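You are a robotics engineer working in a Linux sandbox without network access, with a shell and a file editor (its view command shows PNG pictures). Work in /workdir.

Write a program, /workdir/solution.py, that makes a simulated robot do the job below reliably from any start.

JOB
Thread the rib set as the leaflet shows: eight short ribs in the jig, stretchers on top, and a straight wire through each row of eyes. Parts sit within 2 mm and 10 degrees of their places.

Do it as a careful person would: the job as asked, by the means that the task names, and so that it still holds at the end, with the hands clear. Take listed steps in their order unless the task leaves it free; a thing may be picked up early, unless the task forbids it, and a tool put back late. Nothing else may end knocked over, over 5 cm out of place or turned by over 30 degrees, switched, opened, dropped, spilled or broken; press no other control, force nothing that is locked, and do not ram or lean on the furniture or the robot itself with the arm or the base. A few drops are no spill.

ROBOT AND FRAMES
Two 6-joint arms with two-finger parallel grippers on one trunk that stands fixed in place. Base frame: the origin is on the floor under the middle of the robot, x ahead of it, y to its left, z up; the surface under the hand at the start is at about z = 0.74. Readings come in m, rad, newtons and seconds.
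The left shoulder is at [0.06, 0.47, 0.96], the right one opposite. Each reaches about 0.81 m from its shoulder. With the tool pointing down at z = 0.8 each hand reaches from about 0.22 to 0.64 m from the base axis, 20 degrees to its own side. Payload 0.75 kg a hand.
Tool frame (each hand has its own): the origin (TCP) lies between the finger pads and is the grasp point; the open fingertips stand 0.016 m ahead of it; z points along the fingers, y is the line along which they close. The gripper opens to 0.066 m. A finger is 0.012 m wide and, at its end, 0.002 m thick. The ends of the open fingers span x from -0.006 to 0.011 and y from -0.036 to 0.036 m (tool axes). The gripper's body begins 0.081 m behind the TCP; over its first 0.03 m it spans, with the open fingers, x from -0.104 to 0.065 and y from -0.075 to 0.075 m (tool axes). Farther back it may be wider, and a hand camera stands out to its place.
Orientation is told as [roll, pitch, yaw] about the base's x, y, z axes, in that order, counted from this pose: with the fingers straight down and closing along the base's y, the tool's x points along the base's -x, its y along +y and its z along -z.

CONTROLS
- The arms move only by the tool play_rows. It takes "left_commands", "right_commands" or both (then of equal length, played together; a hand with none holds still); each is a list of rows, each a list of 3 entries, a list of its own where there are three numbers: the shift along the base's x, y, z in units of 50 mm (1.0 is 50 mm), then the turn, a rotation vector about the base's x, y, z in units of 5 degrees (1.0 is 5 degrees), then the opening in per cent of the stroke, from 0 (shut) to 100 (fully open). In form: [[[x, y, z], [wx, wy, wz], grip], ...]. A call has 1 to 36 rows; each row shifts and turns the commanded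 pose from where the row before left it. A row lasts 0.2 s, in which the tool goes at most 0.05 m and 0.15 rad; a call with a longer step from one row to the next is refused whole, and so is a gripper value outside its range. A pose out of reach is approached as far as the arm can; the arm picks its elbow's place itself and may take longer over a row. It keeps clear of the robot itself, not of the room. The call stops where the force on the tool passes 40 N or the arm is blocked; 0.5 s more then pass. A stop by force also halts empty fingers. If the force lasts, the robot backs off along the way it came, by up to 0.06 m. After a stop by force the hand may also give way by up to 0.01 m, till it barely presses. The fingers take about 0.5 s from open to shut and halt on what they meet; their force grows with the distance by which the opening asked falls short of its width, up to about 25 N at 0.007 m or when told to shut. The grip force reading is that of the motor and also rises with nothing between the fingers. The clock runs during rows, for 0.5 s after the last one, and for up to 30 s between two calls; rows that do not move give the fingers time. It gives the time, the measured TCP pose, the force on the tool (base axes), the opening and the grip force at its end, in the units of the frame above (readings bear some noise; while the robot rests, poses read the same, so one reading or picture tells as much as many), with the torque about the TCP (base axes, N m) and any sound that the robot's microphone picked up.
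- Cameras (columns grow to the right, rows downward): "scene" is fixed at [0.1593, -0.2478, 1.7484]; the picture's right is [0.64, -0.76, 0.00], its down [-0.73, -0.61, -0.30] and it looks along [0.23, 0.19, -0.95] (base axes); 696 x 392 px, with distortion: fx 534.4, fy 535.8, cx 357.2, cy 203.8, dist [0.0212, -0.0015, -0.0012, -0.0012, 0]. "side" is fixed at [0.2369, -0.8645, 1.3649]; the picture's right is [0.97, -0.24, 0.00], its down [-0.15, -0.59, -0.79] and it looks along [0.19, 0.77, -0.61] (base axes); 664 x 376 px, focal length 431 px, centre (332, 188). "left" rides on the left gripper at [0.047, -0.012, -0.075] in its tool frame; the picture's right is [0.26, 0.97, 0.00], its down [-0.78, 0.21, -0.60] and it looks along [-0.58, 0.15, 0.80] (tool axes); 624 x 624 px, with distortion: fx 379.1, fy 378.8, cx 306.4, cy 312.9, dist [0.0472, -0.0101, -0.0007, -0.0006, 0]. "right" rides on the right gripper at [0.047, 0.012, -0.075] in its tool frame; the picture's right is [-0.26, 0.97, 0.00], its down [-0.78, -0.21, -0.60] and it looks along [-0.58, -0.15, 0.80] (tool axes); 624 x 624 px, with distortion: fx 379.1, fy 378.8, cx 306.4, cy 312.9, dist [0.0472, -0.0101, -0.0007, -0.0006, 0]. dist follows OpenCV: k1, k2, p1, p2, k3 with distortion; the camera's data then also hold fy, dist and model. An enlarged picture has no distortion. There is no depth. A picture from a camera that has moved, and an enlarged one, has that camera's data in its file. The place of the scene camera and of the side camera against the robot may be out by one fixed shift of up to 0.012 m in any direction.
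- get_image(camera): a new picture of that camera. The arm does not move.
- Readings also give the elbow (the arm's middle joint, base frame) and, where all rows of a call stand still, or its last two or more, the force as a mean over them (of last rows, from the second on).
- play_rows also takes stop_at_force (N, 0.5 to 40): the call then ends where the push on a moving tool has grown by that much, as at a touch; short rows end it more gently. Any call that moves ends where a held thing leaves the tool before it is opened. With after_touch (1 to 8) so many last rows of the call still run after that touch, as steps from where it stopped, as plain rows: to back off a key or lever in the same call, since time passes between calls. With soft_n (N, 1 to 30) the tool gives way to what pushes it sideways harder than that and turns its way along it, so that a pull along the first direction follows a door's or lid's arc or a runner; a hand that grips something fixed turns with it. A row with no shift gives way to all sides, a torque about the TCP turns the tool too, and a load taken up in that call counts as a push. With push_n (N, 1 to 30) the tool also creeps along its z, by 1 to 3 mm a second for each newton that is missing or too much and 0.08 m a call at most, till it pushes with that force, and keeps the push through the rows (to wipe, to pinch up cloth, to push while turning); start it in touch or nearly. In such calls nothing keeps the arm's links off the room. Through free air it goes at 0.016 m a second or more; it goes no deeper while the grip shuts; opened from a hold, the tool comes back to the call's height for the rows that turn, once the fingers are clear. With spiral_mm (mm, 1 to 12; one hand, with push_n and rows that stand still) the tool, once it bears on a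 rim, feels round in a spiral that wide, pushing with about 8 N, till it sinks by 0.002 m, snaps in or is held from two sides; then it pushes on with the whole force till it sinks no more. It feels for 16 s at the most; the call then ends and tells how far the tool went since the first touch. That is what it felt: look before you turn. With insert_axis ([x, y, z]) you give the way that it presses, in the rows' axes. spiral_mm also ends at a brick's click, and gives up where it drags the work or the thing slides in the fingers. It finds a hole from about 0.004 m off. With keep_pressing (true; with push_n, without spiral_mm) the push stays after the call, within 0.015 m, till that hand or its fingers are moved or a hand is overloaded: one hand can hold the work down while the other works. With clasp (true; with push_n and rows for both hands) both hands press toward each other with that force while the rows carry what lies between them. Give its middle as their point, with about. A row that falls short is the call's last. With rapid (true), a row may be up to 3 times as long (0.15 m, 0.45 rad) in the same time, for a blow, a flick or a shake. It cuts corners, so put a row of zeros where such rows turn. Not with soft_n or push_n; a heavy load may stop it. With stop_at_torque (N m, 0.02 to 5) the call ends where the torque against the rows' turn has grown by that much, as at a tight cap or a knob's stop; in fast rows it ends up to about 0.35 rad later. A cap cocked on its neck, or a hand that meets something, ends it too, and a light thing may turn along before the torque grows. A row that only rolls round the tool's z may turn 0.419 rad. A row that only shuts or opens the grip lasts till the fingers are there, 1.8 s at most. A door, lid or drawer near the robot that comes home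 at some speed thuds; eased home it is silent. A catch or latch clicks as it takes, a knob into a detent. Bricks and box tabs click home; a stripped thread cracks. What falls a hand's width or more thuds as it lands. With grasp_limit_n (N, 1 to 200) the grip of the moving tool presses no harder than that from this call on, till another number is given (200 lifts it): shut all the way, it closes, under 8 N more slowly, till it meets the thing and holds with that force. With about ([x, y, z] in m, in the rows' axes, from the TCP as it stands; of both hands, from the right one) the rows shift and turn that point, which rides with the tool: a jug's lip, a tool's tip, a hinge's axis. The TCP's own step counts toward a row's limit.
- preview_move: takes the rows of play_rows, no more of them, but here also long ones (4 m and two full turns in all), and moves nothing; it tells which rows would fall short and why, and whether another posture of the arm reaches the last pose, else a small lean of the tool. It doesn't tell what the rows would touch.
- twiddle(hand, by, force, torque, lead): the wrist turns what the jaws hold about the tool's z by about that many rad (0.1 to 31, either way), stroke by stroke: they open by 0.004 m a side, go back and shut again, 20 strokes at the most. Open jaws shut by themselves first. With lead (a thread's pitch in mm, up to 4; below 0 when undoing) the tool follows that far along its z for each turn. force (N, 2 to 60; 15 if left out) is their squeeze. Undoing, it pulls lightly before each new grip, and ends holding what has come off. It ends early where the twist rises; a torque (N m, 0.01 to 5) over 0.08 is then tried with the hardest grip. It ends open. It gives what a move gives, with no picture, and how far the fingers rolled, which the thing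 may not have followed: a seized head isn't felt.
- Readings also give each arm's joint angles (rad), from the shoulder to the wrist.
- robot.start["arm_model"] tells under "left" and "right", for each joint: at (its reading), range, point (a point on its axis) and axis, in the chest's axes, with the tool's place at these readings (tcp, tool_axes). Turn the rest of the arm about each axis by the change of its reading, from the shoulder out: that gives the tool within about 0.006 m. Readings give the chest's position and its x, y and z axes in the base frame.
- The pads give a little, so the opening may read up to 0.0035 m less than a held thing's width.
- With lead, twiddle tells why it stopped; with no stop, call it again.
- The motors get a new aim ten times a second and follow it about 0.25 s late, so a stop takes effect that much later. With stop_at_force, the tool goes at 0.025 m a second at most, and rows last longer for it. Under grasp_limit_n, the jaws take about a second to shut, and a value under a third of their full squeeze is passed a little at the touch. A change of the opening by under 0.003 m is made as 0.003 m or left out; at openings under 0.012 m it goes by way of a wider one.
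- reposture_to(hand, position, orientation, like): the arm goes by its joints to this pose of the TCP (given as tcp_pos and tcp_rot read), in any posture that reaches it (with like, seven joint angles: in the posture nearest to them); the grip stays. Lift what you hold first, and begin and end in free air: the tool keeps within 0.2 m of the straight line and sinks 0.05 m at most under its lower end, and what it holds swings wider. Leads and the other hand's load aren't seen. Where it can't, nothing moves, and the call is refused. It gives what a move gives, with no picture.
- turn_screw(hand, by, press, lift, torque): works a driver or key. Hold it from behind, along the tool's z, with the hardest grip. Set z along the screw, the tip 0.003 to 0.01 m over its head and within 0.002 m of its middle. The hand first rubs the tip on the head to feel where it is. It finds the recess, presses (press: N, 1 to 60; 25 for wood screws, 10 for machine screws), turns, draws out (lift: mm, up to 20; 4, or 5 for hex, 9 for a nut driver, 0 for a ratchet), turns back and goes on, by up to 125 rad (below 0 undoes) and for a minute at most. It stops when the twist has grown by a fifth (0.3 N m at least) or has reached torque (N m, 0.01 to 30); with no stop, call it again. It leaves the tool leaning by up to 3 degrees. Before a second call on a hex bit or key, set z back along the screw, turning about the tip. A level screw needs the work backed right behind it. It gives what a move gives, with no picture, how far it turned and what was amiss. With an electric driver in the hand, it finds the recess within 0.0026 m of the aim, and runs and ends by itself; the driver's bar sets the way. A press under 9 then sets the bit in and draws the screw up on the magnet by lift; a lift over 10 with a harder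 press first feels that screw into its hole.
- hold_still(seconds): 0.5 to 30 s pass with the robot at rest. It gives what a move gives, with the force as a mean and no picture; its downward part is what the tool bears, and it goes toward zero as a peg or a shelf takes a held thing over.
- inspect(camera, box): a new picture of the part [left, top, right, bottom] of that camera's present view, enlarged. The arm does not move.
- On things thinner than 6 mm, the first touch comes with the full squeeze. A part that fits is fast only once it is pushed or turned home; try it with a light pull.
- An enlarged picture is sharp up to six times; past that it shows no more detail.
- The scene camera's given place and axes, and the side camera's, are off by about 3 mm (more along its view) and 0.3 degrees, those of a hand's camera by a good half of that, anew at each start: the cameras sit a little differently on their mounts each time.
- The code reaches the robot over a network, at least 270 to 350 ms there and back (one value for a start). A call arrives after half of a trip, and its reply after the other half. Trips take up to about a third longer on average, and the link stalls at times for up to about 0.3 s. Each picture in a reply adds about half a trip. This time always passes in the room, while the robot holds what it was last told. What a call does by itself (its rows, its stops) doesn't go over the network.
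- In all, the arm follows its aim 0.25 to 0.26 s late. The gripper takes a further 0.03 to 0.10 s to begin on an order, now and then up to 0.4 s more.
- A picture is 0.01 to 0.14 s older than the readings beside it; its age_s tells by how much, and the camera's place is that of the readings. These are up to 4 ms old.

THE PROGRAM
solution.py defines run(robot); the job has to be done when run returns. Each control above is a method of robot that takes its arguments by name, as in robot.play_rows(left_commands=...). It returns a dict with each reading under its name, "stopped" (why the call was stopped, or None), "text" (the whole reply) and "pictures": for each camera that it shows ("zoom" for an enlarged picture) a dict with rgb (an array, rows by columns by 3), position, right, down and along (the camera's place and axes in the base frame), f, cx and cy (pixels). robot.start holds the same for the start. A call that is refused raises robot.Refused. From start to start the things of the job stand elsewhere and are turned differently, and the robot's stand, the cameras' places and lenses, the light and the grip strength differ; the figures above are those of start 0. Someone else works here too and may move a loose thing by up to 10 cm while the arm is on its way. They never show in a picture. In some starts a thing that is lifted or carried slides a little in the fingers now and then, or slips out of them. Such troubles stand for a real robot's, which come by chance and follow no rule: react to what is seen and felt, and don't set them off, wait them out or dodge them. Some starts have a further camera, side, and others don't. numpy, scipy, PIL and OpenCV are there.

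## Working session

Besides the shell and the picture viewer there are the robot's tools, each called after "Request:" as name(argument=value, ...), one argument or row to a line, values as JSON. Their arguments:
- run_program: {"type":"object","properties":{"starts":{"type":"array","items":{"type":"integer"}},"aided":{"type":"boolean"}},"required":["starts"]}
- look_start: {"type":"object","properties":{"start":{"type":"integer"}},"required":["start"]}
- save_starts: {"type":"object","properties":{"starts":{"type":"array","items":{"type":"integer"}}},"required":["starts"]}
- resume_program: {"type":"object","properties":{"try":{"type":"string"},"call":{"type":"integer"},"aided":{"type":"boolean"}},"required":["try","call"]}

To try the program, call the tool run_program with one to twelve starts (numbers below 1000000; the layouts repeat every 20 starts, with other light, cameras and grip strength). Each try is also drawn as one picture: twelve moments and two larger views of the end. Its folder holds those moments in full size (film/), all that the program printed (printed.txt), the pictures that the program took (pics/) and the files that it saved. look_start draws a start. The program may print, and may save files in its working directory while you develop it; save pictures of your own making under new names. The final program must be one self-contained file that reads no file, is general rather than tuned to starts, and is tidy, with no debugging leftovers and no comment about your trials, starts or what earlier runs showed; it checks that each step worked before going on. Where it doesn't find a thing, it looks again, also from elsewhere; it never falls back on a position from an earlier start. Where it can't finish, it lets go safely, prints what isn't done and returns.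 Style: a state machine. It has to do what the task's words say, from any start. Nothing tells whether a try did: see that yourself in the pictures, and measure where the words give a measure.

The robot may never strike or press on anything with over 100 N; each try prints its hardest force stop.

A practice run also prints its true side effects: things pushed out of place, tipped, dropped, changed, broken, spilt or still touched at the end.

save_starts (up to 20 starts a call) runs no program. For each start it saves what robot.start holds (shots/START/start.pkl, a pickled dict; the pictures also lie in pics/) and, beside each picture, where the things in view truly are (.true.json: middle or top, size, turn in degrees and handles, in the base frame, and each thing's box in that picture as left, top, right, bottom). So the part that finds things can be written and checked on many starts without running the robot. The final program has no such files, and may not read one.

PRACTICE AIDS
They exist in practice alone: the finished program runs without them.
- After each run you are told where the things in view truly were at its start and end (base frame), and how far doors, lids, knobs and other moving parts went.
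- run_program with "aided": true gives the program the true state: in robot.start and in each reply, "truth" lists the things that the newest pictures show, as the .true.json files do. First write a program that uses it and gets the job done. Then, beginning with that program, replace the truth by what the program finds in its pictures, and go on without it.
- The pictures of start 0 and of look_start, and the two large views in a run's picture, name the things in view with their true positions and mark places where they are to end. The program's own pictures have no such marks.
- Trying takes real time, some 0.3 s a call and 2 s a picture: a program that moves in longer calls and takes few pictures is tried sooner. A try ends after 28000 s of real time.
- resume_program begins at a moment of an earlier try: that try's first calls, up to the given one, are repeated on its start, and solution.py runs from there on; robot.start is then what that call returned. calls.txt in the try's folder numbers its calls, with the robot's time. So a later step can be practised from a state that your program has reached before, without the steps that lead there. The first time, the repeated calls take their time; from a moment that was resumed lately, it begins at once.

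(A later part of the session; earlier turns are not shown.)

View /workdir/tmp/scene0.png

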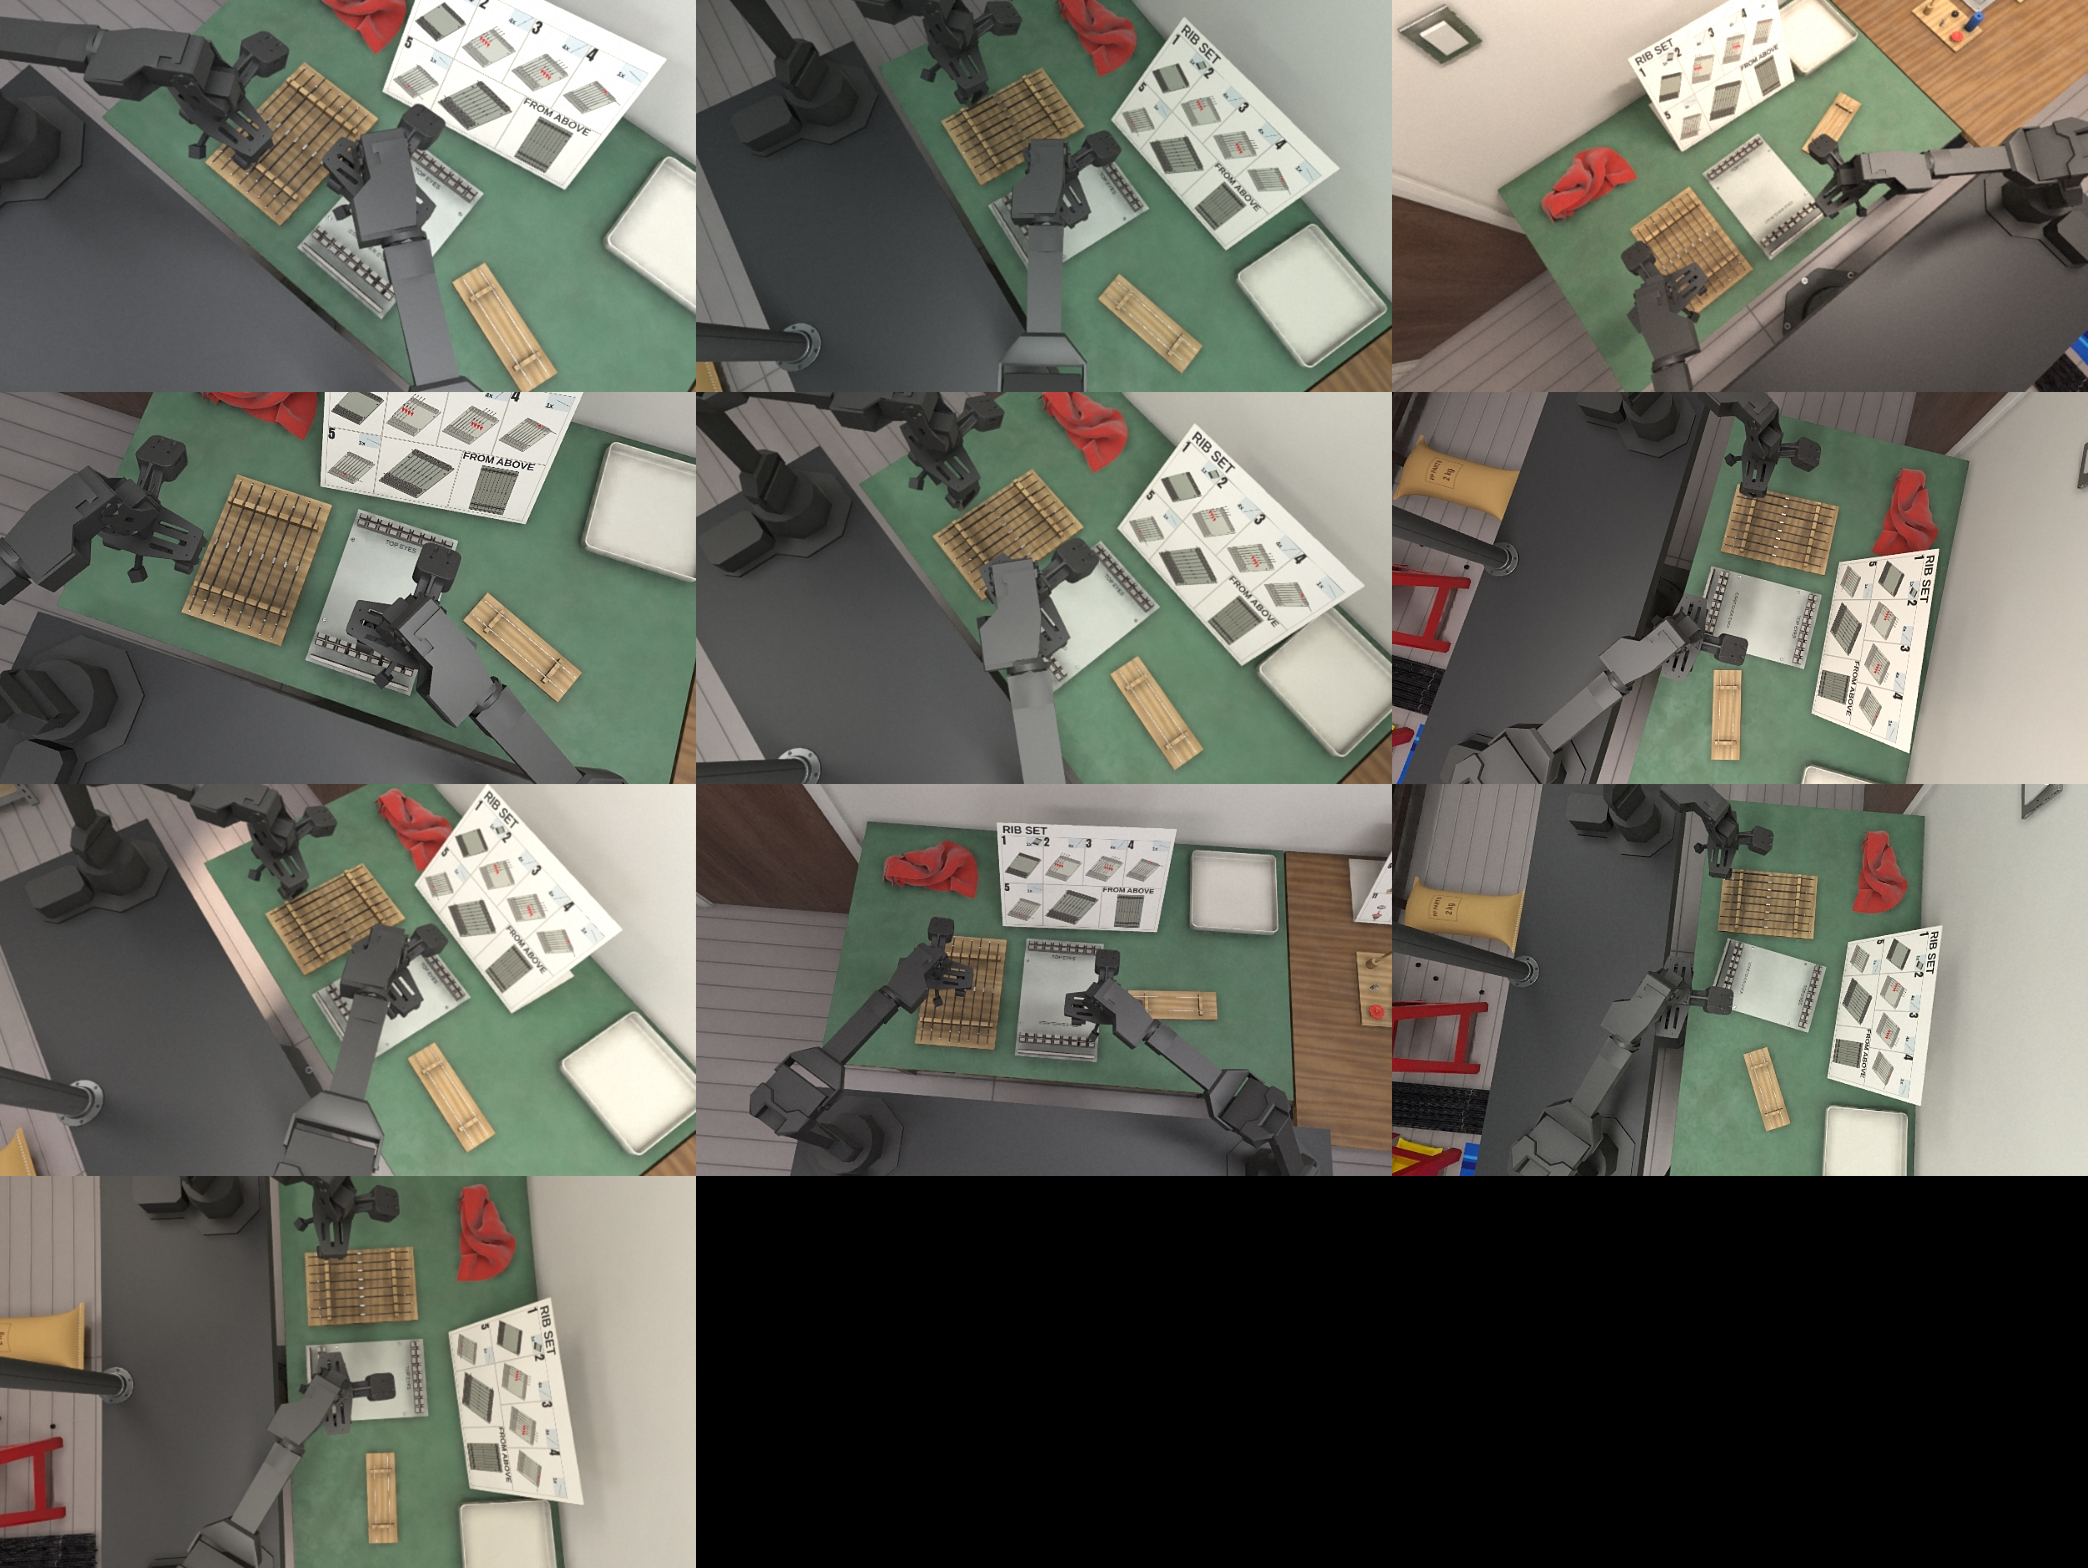

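```bash
cd /workdir; python3 -c "
import json,glob,pickle
for s in range(16,20):
    seen={}
    for c in ['scene','left','right','side']:
        try: d=json.load(open(f'shots/{s}/pics/000_{c}.true.json'))
        except: continue
        for t in d['things']:
            seen[(t['name'],tuple(t.get('centre',())))]=t
    st=pickle.load(open(f'shots/{s}/start.pkl','rb'))
    P=st['pictures']
    print('----',s,list(P), st['left_tcp_pos'], st['right_tcp_pos'])
    ribs=[(t['centre'][0],t['centre'][1],t['yaw']) for k,t in seen.items() if 'rib'==k[0][-3:]]
    print('   ribs',sorted(ribs,key=lambda r:r[1]))
    for k,t in seen.items():
        if 'rib'!=k[0][-3:]: print('  ',t)
"
```

```text
---- 16 ['scene', 'right', 'left', 'side'] [0.4092, 0.2933, 1.0129] [0.345, -0.0696, 1.0069]
   ribs [(0.407, 0.161, -90.0), (0.407, 0.185, -90.0), (0.413, 0.209, 90.0), (0.407, 0.233, -90.0), (0.407, 0.257, -90.0), (0.413, 0.281, 90.0), (0.407, 0.305, -90.0), (0.407, 0.329, -90.0)]
   {'name': 'threading jig', 'centre': [0.41, -0.015, 0.756], 'size': [0.21, 0.32, 0.032], 'yaw': -90.0, 'tilt': 0, 'foot_top_z': [0.74, 0.772], 'box': [246, 132, 417, 265]}
   {'name': 'straight wire', 'centre': [0.446, -0.349, 0.759], 'size': [0.22, 0.001, 0.001], 'yaw': -111.0, 'tilt': 0, 'foot_top_z': [0.758, 0.759], 'box': [377, 102, 451, 123]}
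   {'name': 'straight wire', 'centre': [0.412, -0.336, 0.759], 'size': [0.22, 0.001, 0.001], 'yaw': -111.0, 'tilt': 0, 'foot_top_z': [0.758, 0.759], 'box': [384, 110, 459, 132]}
   {'name': 'long rib holder', 'centre': [0.41, 0.245, 0.754], 'size': [0.205, 0.3, 0.029], 'yaw': -90.0, 'tilt': 0, 'foot_top_z': [0.74, 0.769], 'box': [184, 190, 323, 353]}
   {'name': 'wire holder', 'centre': [0.429, -0.343, 0.75], 'size': [0.23, 0.075, 0.021], 'yaw': -111.0, 'tilt': 0, 'foot_top_z': [0.74, 0.761], 'box': [371, 100, 466, 142]}
   {'name': 'red cloth', 'centre': [0.743, 0.395, 0.761], 'corners': [[0.676, 0.246, 0.741], [0.8, 0.263, 0.757], [0.756, 0.491, 0.784], [0.693, 0.501, 0.755]], 'top_z': 0.797, 'own_corners': [[0.693, 0.501, 0.755], [0.747, 0.432, 0.741], [0.676, 0.246, 0.741], [0.781, 0.447, 0.741]], 'lies_open': 0.27}
   {'name': 'rib set leaflet', 'centre': [0.737, 0.01, 0.873], 'size': [0.42, 0.193, 0.265], 'yaw': -85.0, 'tilt': 0, 'foot_top_z': [0.74, 1.005], 'box': [148, 0, 317, 191]}
---- 17 ['scene', 'right', 'left', 'side'] [0.3361, 0.1081, 1.0162] [0.3196, -0.1503, 1.0617]
   ribs [(0.407, 0.061, -90.0), (0.407, 0.085, -90.0), (0.413, 0.109, 90.0), (0.407, 0.133, -90.0), (0.407, 0.157, -90.0), (0.413, 0.181, 90.0), (0.407, 0.205, -90.0), (0.407, 0.229, -90.0)]
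   {'name': 'threading jig', 'centre': [0.41, -0.115, 0.756], 'size': [0.21, 0.32, 0.032], 'yaw': -90.0, 'tilt': 0, 'foot_top_z': [0.74, 0.772], 'box': [261, 148, 403, 225]}
   {'name': 'straight wire', 'centre': [0.427, -0.397, 0.759], 'size': [0.22, 0.001, 0.001], 'yaw': -90.0, 'tilt': 0, 'foot_top_z': [0.758, 0.759], 'box': [346, 236, 366, 333]}
   {'name': 'straight wire', 'centre': [0.391, -0.397, 0.759], 'size': [0.22, 0.001, 0.001], 'yaw': -90.0, 'tilt': 0, 'foot_top_z': [0.758, 0.759], 'box': [329, 238, 346, 336]}
   {'name': 'long rib holder', 'centre': [0.41, 0.145, 0.754], 'size': [0.205, 0.3, 0.029], 'yaw': -90.0, 'tilt': 0, 'foot_top_z': [0.74, 0.769], 'box': [263, 93, 375, 149]}
   {'name': 'wire holder', 'centre': [0.409, -0.397, 0.75], 'size': [0.23, 0.075, 0.021], 'yaw': -90.0, 'tilt': 0, 'foot_top_z': [0.74, 0.761], 'box': [320, 236, 377, 345]}
---- 18 ['scene', 'right', 'left', 'side'] [0.3242, 0.3264, 1.0678] [0.2876, -0.0113, 1.056]
   ribs [(0.413, 0.21, -89.0), (0.412, 0.234, -89.0), (0.418, 0.258, 91.0), (0.411, 0.282, -89.0), (0.41, 0.306, -89.0), (0.417, 0.33, 91.0), (0.409, 0.354, -89.0), (0.409, 0.378, -89.0)]
   {'name': 'threading jig', 'centre': [0.41, 0.035, 0.756], 'size': [0.21, 0.32, 0.032], 'yaw': -90.0, 'tilt': 0, 'foot_top_z': [0.74, 0.772], 'box': [265, 158, 397, 239]}
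   {'name': 'straight wire', 'centre': [0.437, -0.251, 0.759], 'size': [0.22, 0.001, 0.001], 'yaw': -88.0, 'tilt': 0, 'foot_top_z': [0.758, 0.759], 'box': [302, 249, 326, 339]}
   {'name': 'straight wire', 'centre': [0.401, -0.252, 0.759], 'size': [0.22, 0.001, 0.001], 'yaw': -88.0, 'tilt': 0, 'foot_top_z': [0.758, 0.759], 'box': [285, 247, 311, 334]}
   {'name': 'long rib holder', 'centre': [0.414, 0.294, 0.754], 'size': [0.205, 0.3, 0.029], 'yaw': -89.0, 'tilt': 0, 'foot_top_z': [0.74, 0.769], 'box': [300, 110, 404, 167]}
   {'name': 'wire holder', 'centre': [0.419, -0.252, 0.75], 'size': [0.23, 0.075, 0.021], 'yaw': -88.0, 'tilt': 0, 'foot_top_z': [0.74, 0.761], 'box': [275, 245, 334, 347]}
---- 19 ['scene', 'right', 'left', 'side'] [0.3979, 0.2898, 1.0461] [0.2811, -0.0629, 1.0312]
   ribs [(0.457, 0.211, -90.0), (0.457, 0.235, -90.0), (0.463, 0.259, 90.0), (0.457, 0.283, -90.0), (0.457, 0.307, -90.0), (0.463, 0.331, 90.0), (0.457, 0.355, -90.0), (0.457, 0.379, -90.0)]
   {'name': 'threading jig', 'centre': [0.46, 0.035, 0.756], 'size': [0.21, 0.32, 0.032], 'yaw': -90.0, 'tilt': 0, 'foot_top_z': [0.74, 0.772], 'box': [273, 151, 427, 241]}
   {'name': 'straight wire', 'centre': [0.494, -0.265, 0.759], 'size': [0.22, 0.001, 0.001], 'yaw': -86.0, 'tilt': 0, 'foot_top_z': [0.758, 0.759], 'box': [392, 243, 454, 329]}
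   {'name': 'straight wire', 'centre': [0.459, -0.268, 0.759], 'size': [0.22, 0.001, 0.001], 'yaw': -86.0, 'tilt': 0, 'foot_top_z': [0.758, 0.759], 'box': [377, 248, 437, 337]}
   {'name': 'long rib holder', 'centre': [0.46, 0.295, 0.754], 'size': [0.205, 0.3, 0.029], 'yaw': -90.0, 'tilt': 0, 'foot_top_z': [0.74, 0.769], 'box': [256, 105, 378, 168]}
   {'name': 'wire holder', 'centre': [0.476, -0.267, 0.75], 'size': [0.23, 0.075, 0.021], 'yaw': -86.0, 'tilt': 0, 'foot_top_z': [0.74, 0.761], 'box': [367, 241, 463, 349]}
```

View /workdir/tmp/scene1.png

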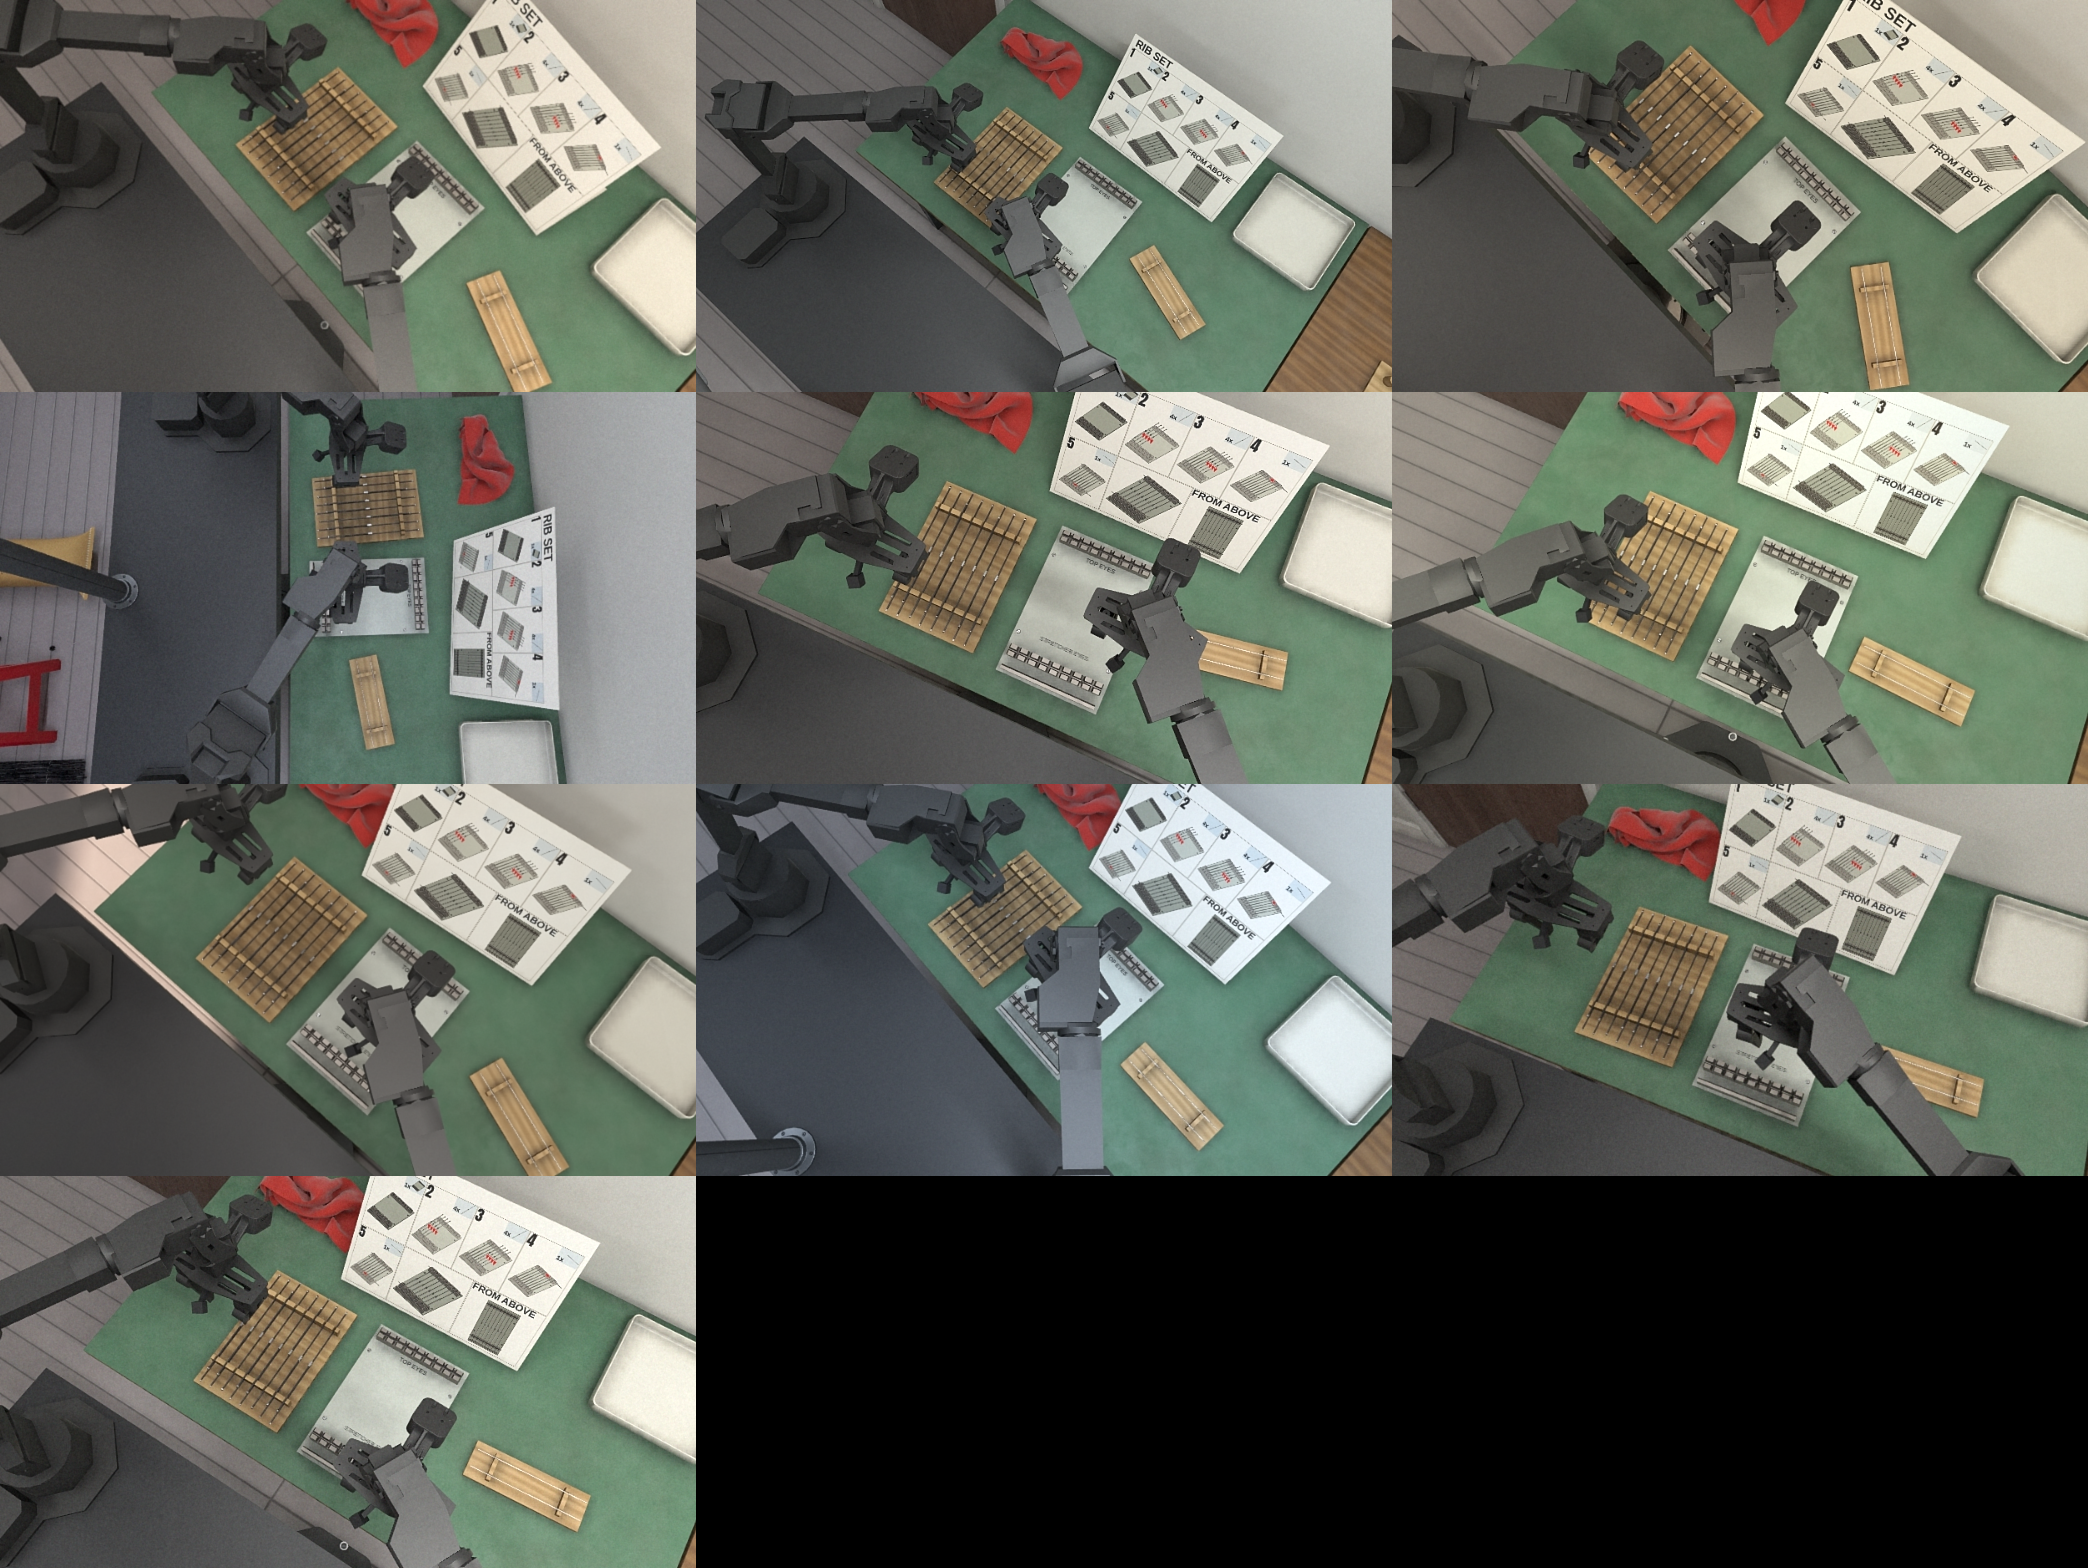

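```bash
cd /workdir; cat > solution.py <<'EOF'
import numpy as np, pickle
def run(robot):
    r = robot.inspect(camera="scene", box=[380,0,670,190])
    print(r["text"]); print({k:v for k,v in r["pictures"]["zoom"].items() if k!="rgb"}, r["pictures"]["zoom"]["rgb"].shape)
    print([k for k in r])
    robot.inspect(camera="right", box=[210,340,420,550])
    robot.inspect(camera="right", box=[400,340,610,550])
    robot.inspect(camera="right", box=[210,500,420,624])
    robot.inspect(camera="right", box=[400,480,610,624])
    robot.inspect(camera="right", box=[150,0,300,150])
    robot.inspect(camera="right", box=[250,270,360,380])
    robot.inspect(camera="left", box=[230,60,400,230])
    robot.inspect(camera="left", box=[220,220,390,390])
    r = robot.play_rows(right_commands=[[[0,0,-0.5],[0,0,0],100]]*4)
    print(r["text"]); print(r["pictures"].keys()); print(r.get("truth"))
EOF
```

```text
(no output)
```

Request:
run_program(
  starts=[0],
  aided=true,
)

```text
start 0: the program ran to its end; ended at 6 s after 10 calls; force stops 0; side effects: none; picture: runs/002_start0/film.png
truly, at the start (base frame, m): threading jig middle [0.41, -0.115, 0.756], turned -90.0 degrees; short black rib middle [0.407, 0.229, 0.764], turned -90.0 degrees; short black rib middle [0.407, 0.205, 0.764], turned -90.0 degrees; short black rib middle [0.413, 0.181, 0.764], turned 90.0 degrees; short black rib middle [0.407, 0.157, 0.764], turned -90.0 degrees; short black rib middle [0.407, 0.133, 0.764], turned -90.0 degrees; short black rib middle [0.413, 0.109, 0.764], turned 90.0 degrees; short black rib middle [0.407, 0.085, 0.764], turned -90.0 degrees; short black rib middle [0.407, 0.061, 0.764], turned -90.0 degrees; straight wire middle [0.401, -0.405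, 0.759], turned -110.0 degrees; straight wire middle [0.367, -0.392, 0.759], turned -110.0 degrees; long rib holder middle [0.41, 0.145, 0.754], turned -90.0 degrees; wire holder middle [0.384, -0.399, 0.75], turned -110.0 degrees
truly, at the end (base frame, m): threading jig middle [0.41, -0.115, 0.756], turned -90.0 degrees; short black rib middle [0.407, 0.229, 0.764], turned -90.0 degrees; short black rib middle [0.407, 0.205, 0.764], turned -90.0 degrees; short black rib middle [0.413, 0.181, 0.764], turned 90.0 degrees; short black rib middle [0.407, 0.157, 0.764], turned -90.0 degrees; short black rib middle [0.407, 0.133, 0.764], turned -90.0 degrees; short black rib middle [0.413, 0.109, 0.764], turned 90.0 degrees; short black rib middle [0.407, 0.085, 0.764], turned -90.0 degrees; short black rib middle [0.407, 0.061, 0.764], turned -90.0 degrees; straight wire middle [0.401, -0.405, 0.759], turned -110.0 degrees; straight wire middle [0.367, -0.392, 0.759], turned -110.0 degrees; long rib holder middle [0.41, 0.145, 0.754], turned -90.0 degrees; wire holder middle [0.384, -0.399, 0.75], turned -110.0 degrees; rib set leaflet middle [0.742, -0.116, 0.873], turned -81.0 degrees
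63]
right_tcp_rot: [-0.009, 0.005, 0.002]
right_contact_force: [0.0, 0.6, 1.6]
right_wrist_torque: [-0.04, 0.08, -0.01]
right_gripper_width: 0.066
right_finger_force: 0.1
right_joint angles: [0.909, 0.346, 0.0, 1.517, 0.0, 1.29, 0.906]
right_elbow: [0.1571, -0.3459, 1.2222]
right joints allow a turn about the tool's z of: [2.094, -3.84]
chest position: [-0.0001, 0.0, 0.96]
chest axes: [[1.0, 0.0, 0.0], [0.0, 1.0, 0.0], [0.0, 0.0, 1.0]]
dict_keys([])
[{'name': 'threading jig', 'centre': [0.41, -0.115, 0.756], 'size': [0.21, 0.32, 0.032], 'yaw': -90.0, 'tilt': 0, 'foot_top_z': [0.74, 0.772]}, {'name': 'short black rib', 'centre': [0.407, 0.229, 0.764], 'size': [0.004, 0.283, 0.012], 'yaw': -90.0, 'tilt': 0, 'foot_top_z': [0.758, 0.77]}, {'name': 'short black rib', 'centre': [0.407, 0.205, 0.764], 'size': [0.004, 0.283, 0.012], 'yaw': -90.0, 'tilt': 0, 'foot_top_z': [0.758, 0.77]}, {'name': 'short black rib', 'centre': [0.413, 0.181, 0.764], 'size': [0.004, 0.283, 0.012], 'yaw': 90.0, 'tilt': 0, 'foot_top_z': [0.758, 0.77]}, {'name': 'short black rib', 'centre': [0.407, 0.157, 0.764], 'size': [0.004, 0.283, 0.012], 'yaw': -90.0, 'tilt': 0, 'foot_top_z': [0.758, 0.77]}, {'name': 'short black rib', 'centre': [0.407, 0.133, 0.764], 'size': [0.004, 0.283, 0.012], 'yaw': -90.0, 'tilt': 0, 'foot_top_z': [0.758, 0.77]}, {'name': 'short black rib', 'centre': [0.413, 0.109, 0.764], 'size': [0.004, 0.283, 0.012], 'yaw': 90.0, 'tilt': 0, 'foot_top_z': [0.758, 0.77]}, {'name': 'short black rib', 'centre': [0.407, 0.085, 0.764], 'size': [0.004, 0.283, 0.012], 'yaw': -90.0, 'tilt': 0, 'foot_top_z': [0.758, 0.77]}, {'name': 'short black rib', 'centre': [0.407, 0.061, 0.764], 'size': [0.004, 0.283, 0.012], 'yaw': -90.0, 'tilt': 0, 'foot_top_z': [0.758, 0.77]}, {'name': 'straight wire', 'centre':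 [0.401, -0.405, 0.759], 'size': [0.22, 0.001, 0.001], 'yaw': -110.0, 'tilt': 0, 'foot_top_z': [0.758, 0.759]}, {'name': 'straight wire', 'centre': [0.367, -0.392, 0.759], 'size': [0.22, 0.001, 0.001], 'yaw': -110.0, 'tilt': 0, 'foot_top_z': [0.758, 0.759]}, {'name': 'long rib holder', 'centre': [0.41, 0.145, 0.754], 'size': [0.205, 0.3, 0.029], 'yaw': -90.0, 'tilt': 0, 'foot_top_z': [0.74, 0.769]}, {'name': 'wire holder', 'centre': [0.384, -0.399, 0.75], 'size': [0.23, 0.075, 0.021], 'yaw': -110.0, 'tilt': 0, 'foot_top_z': [0.74, 0.761]}, {'name': 'rib set leaflet', 'centre': [0.742, -0.116, 0.873], 'size': [0.42, 0.193, 0.265], 'yaw': -81.0, 'tilt': 0, 'foot_top_z': [0.74, 1.005]}]
```

```bash
cd /workdir; ls -R runs/002_start0; cat runs/002_start0/printed.txt | head -60; cat runs/002_start0/calls.txt
```

```text
runs/002_start0:
calls.txt
film
film.png
pics
printed.txt
solution.py

runs/002_start0/film:
00_0s.png
01_0s.png
02_0s.png
03_6s.png
04_6s.png
05_6s.png
06_6s.png
07_6s.png
08_6s.png
09_6s.png
10_6s.png
11_6s.png

runs/002_start0/pics:
000_left.json
000_left.png
000_right.json
000_right.png
000_scene.json
000_scene.png
000_side.json
000_side.png
001_zoom.json
001_zoom.png
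002_zoom.json
002_zoom.png
003_zoom.json
003_zoom.png
004_zoom.json
004_zoom.png
005_zoom.json
005_zoom.png
006_zoom.json
006_zoom.png
007_zoom.json
007_zoom.png
008_zoom.json
008_zoom.png
009_zoom.json
009_zoom.png
2.06 times; it has an f, cx and cy of its own
{'position': array([ 0.1593, -0.2478,  1.7484]), 'right': array([ 0.6442, -0.7648,  0.    ]), 'down': array([-0.73  , -0.6149, -0.2984]), 'along': array([ 0.2282,  0.1923, -0.9544]), 'f': 1101.8, 'cx': 3.6, 'cy': 417.2, 'age_s': 0.099} (390, 696, 3)
['stopped', 'text', '2.06 times; it has an f, cx and cy of its own', 'truth', 'pictures']
time: 6.1
left_tcp_pos: [0.2757, 0.0879, 1.062]
left_tcp_rot: [0.021, 0.012, -0.004]
left_contact_force: [-0.1, 0.7, -0.4]
left_wrist_torque: [-0.09, -0.01, -0.02]
left_gripper_width: 0.066
left_finger_force: 0.1
left_joint angles: [1.058, 0.3, 0.0, 1.162, 0.002, 1.705, 1.052]
left_elbow: [0.1321, 0.3432, 1.2289]
right_tcp_pos: [0.3326, -0.1209, 0.9363]
right_tcp_rot: [-0.009, 0.005, 0.002]
right_contact_force: [0.0, 0.6, 1.6]
right_wrist_torque: [-0.04, 0.08, -0.01]
right_gripper_width: 0.066
right_finger_force: 0.1
right_joint angles: [0.909, 0.346, 0.0, 1.517, 0.0, 1.29, 0.906]
right_elbow: [0.1571, -0.3459, 1.2222]
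right joints allow a turn about the tool's z of: [2.094, -3.84]
chest position: [-0.0001, 0.0, 0.96]
chest axes: [[1.0, 0.0, 0.0], [0.0, 1.0, 0.0], [0.0, 0.0, 1.0]]
dict_keys([])
[{'name': 'threading jig', 'centre': [0.41, -0.115, 0.756], 'size': [0.21, 0.32, 0.032], 'yaw': -90.0, 'tilt': 0, 'foot_top_z': [0.74, 0.772]}, {'name': 'short black rib', 'centre': [0.407, 0.229, 0.764], 'size': [0.004, 0.283, 0.012], 'yaw': -90.0, 'tilt': 0, 'foot_top_z': [0.758, 0.77]}, {'name': 'short black rib', 'centre': [0.407, 0.205, 0.764], 'size': [0.004, 0.283, 0.012], 'yaw': -90.0, 'tilt': 0, 'foot_top_z': [0.758, 0.77]}, {'name': 'short black rib', 'centre': [0.413, 0.181, 0.764], 'size': [0.004, 0.283, 0.012], 'yaw': 90.0, 'tilt': 0, 'foot_top_z': [0.758, 0.77]}, {'name': 'short black rib', 'centre': [0.407, 0.157, 0.764], 'size': [0.004, 0.283, 0.012], 'yaw': -90.0, 'tilt': 0, 'foot_top_z': [0.758, 0.77]}, {'name': 'short black rib', 'centre': [0.407, 0.133, 0.764], 'size': [0.004, 0.283, 0.012], 'yaw': -90.0, 'tilt': 0, 'foot_top_z': [0.758, 0.77]}, {'name': 'short black rib', 'centre': [0.413, 0.109, 0.764], 'size': [0.004, 0.283, 0.012], 'yaw': 90.0, 'tilt': 0, 'foot_top_z': [0.758, 0.77]}, {'name': 'short black rib', 'centre': [0.407, 0.085, 0.764], 'size': [0.004, 0.283, 0.012], 'yaw': -90.0, 'tilt': 0, 'foot_top_z': [0.758, 0.77]}, {'name': 'short black rib', 'centre': [0.407, 0.061, 0.764], 'size': [0.004, 0.283, 0.012], 'yaw': -90.0, 'tilt': 0, 'foot_top_z': [0.758, 0.77]}, {'name': 'straight wire', 'centre': [0.401, -0.405, 0.759], 'size': [0.22, 0.001, 0.001], 'yaw': -110.0, 'tilt': 0, 'foot_top_z': [0.758, 0.759]}, {'name': 'straight wire', 'centre': [0.367, -0.392, 0.759], 'size': [0.22, 0.001, 0.001], 'yaw': -110.0, 'tilt': 0, 'foot_top_z': [0.758, 0.759]}, {'name': 'long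 rib holder', 'centre': [0.41, 0.145, 0.754], 'size': [0.205, 0.3, 0.029], 'yaw': -90.0, 'tilt': 0, 'foot_top_z': [0.74, 0.769]}, {'name': 'wire holder', 'centre': [0.384, -0.399, 0.75], 'size': [0.23, 0.075, 0.021], 'yaw': -110.0, 'tilt': 0, 'foot_top_z': [0.74, 0.761]}, {'name': 'rib set leaflet', 'centre': [0.742, -0.116, 0.873], 'size': [0.42, 0.193, 0.265], 'yaw': -81.0, 'tilt': 0, 'foot_top_z': [0.74, 1.005]}]
1 0.2 s inspect
2 0.9 s inspect
3 1.4 s inspect
4 1.9 s inspect
5 2.3 s inspect
6 2.8 s inspect
7 3.3 s inspect
8 3.8 s inspect
9 4.3 s inspect
10 6.1 s play_rows
```

View /workdir/runs/002_start0/film.png

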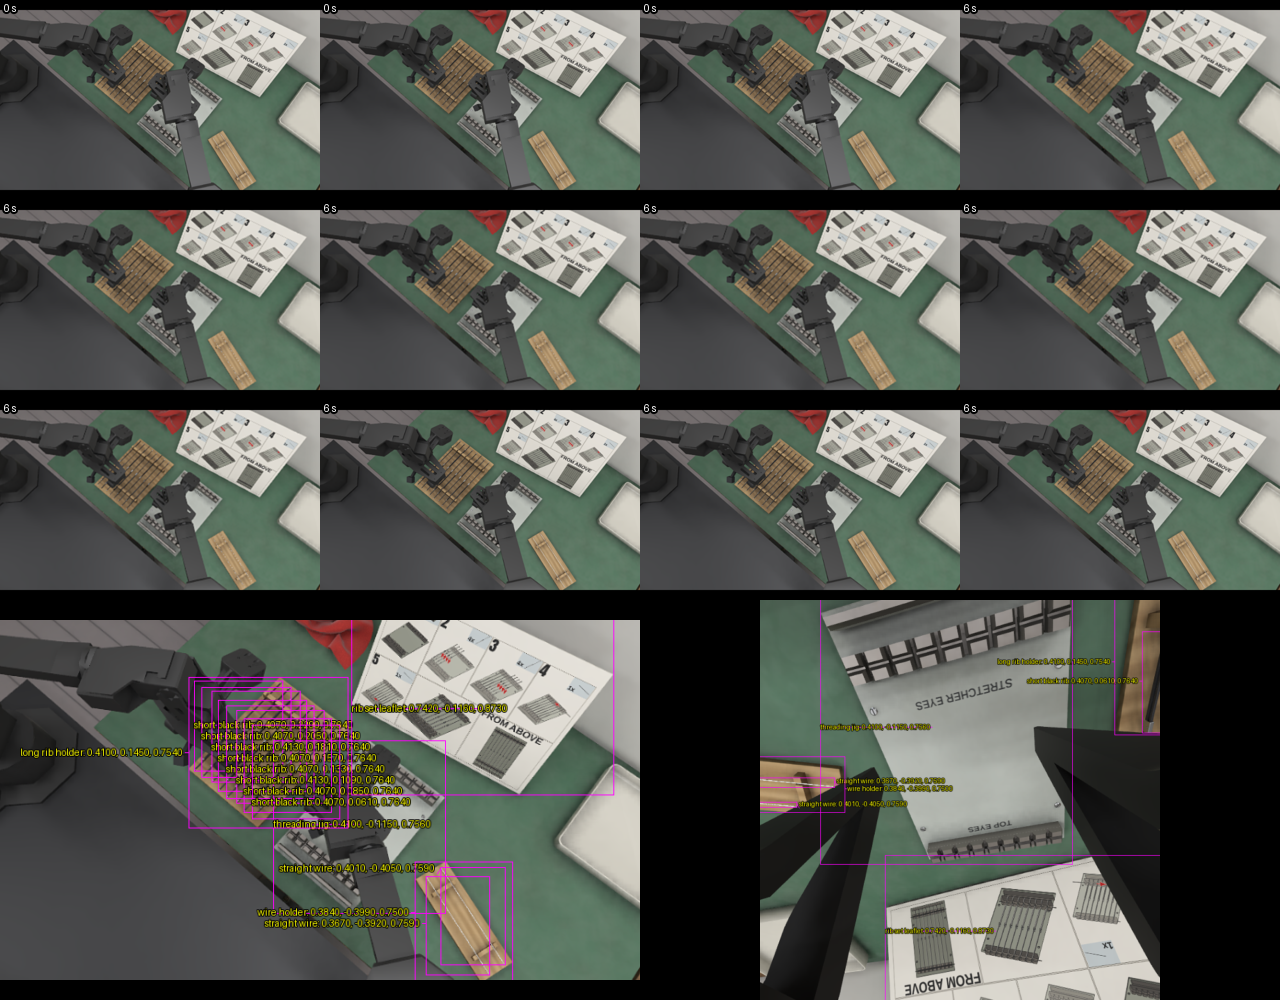

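```bash
cd /workdir; cat > mont.py <<'EOF'
import sys
from PIL import Image, ImageDraw
def mont(files,out,cols=2,rot=0,size=None):
    ims=[Image.open(f).convert('RGB') for f in files]
    if rot: ims=[i.rotate(rot,expand=True) for i in ims]
    if size: ims=[i.resize((size,int(i.height*size/i.width)),Image.LANCZOS) for i in ims]
    W=max(i.width for i in ims);H=max(i.height for i in ims)
    rows=(len(ims)+cols-1)//cols
    m=Image.new('RGB',(W*cols,H*rows))
    for k,i in enumerate(ims):
        m.paste(i,((k%cols)*W,(k//cols)*H))
        ImageDraw.Draw(m).text(((k%cols)*W+3,(k//cols)*H+3),files[k].split('/')[-1],fill=(255,255,0))
    m.save(out)
if __name__=='__main__':
    import argparse
    p=argparse.ArgumentParser();p.add_argument('files',nargs='+');p.add_argument('-o',default='tmp/m.png');p.add_argument('-c',type=int,default=2);p.add_argument('-r',type=int,default=0);p.add_argument('-s',type=int)
    a=p.parse_args();mont(a.files,a.o,a.c,a.r,a.s)
EOF
P=runs/002_start0/pics; python3 mont.py $P/002_zoom.png $P/003_zoom.png $P/004_zoom.png $P/005_zoom.png -r 180 -o tmp/m1.png;  python3 mont.py $P/006_zoom.png $P/007_zoom.png $P/008_zoom.png $P/009_zoom.png -o tmp/m2.png
```

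```text
(no output)
```

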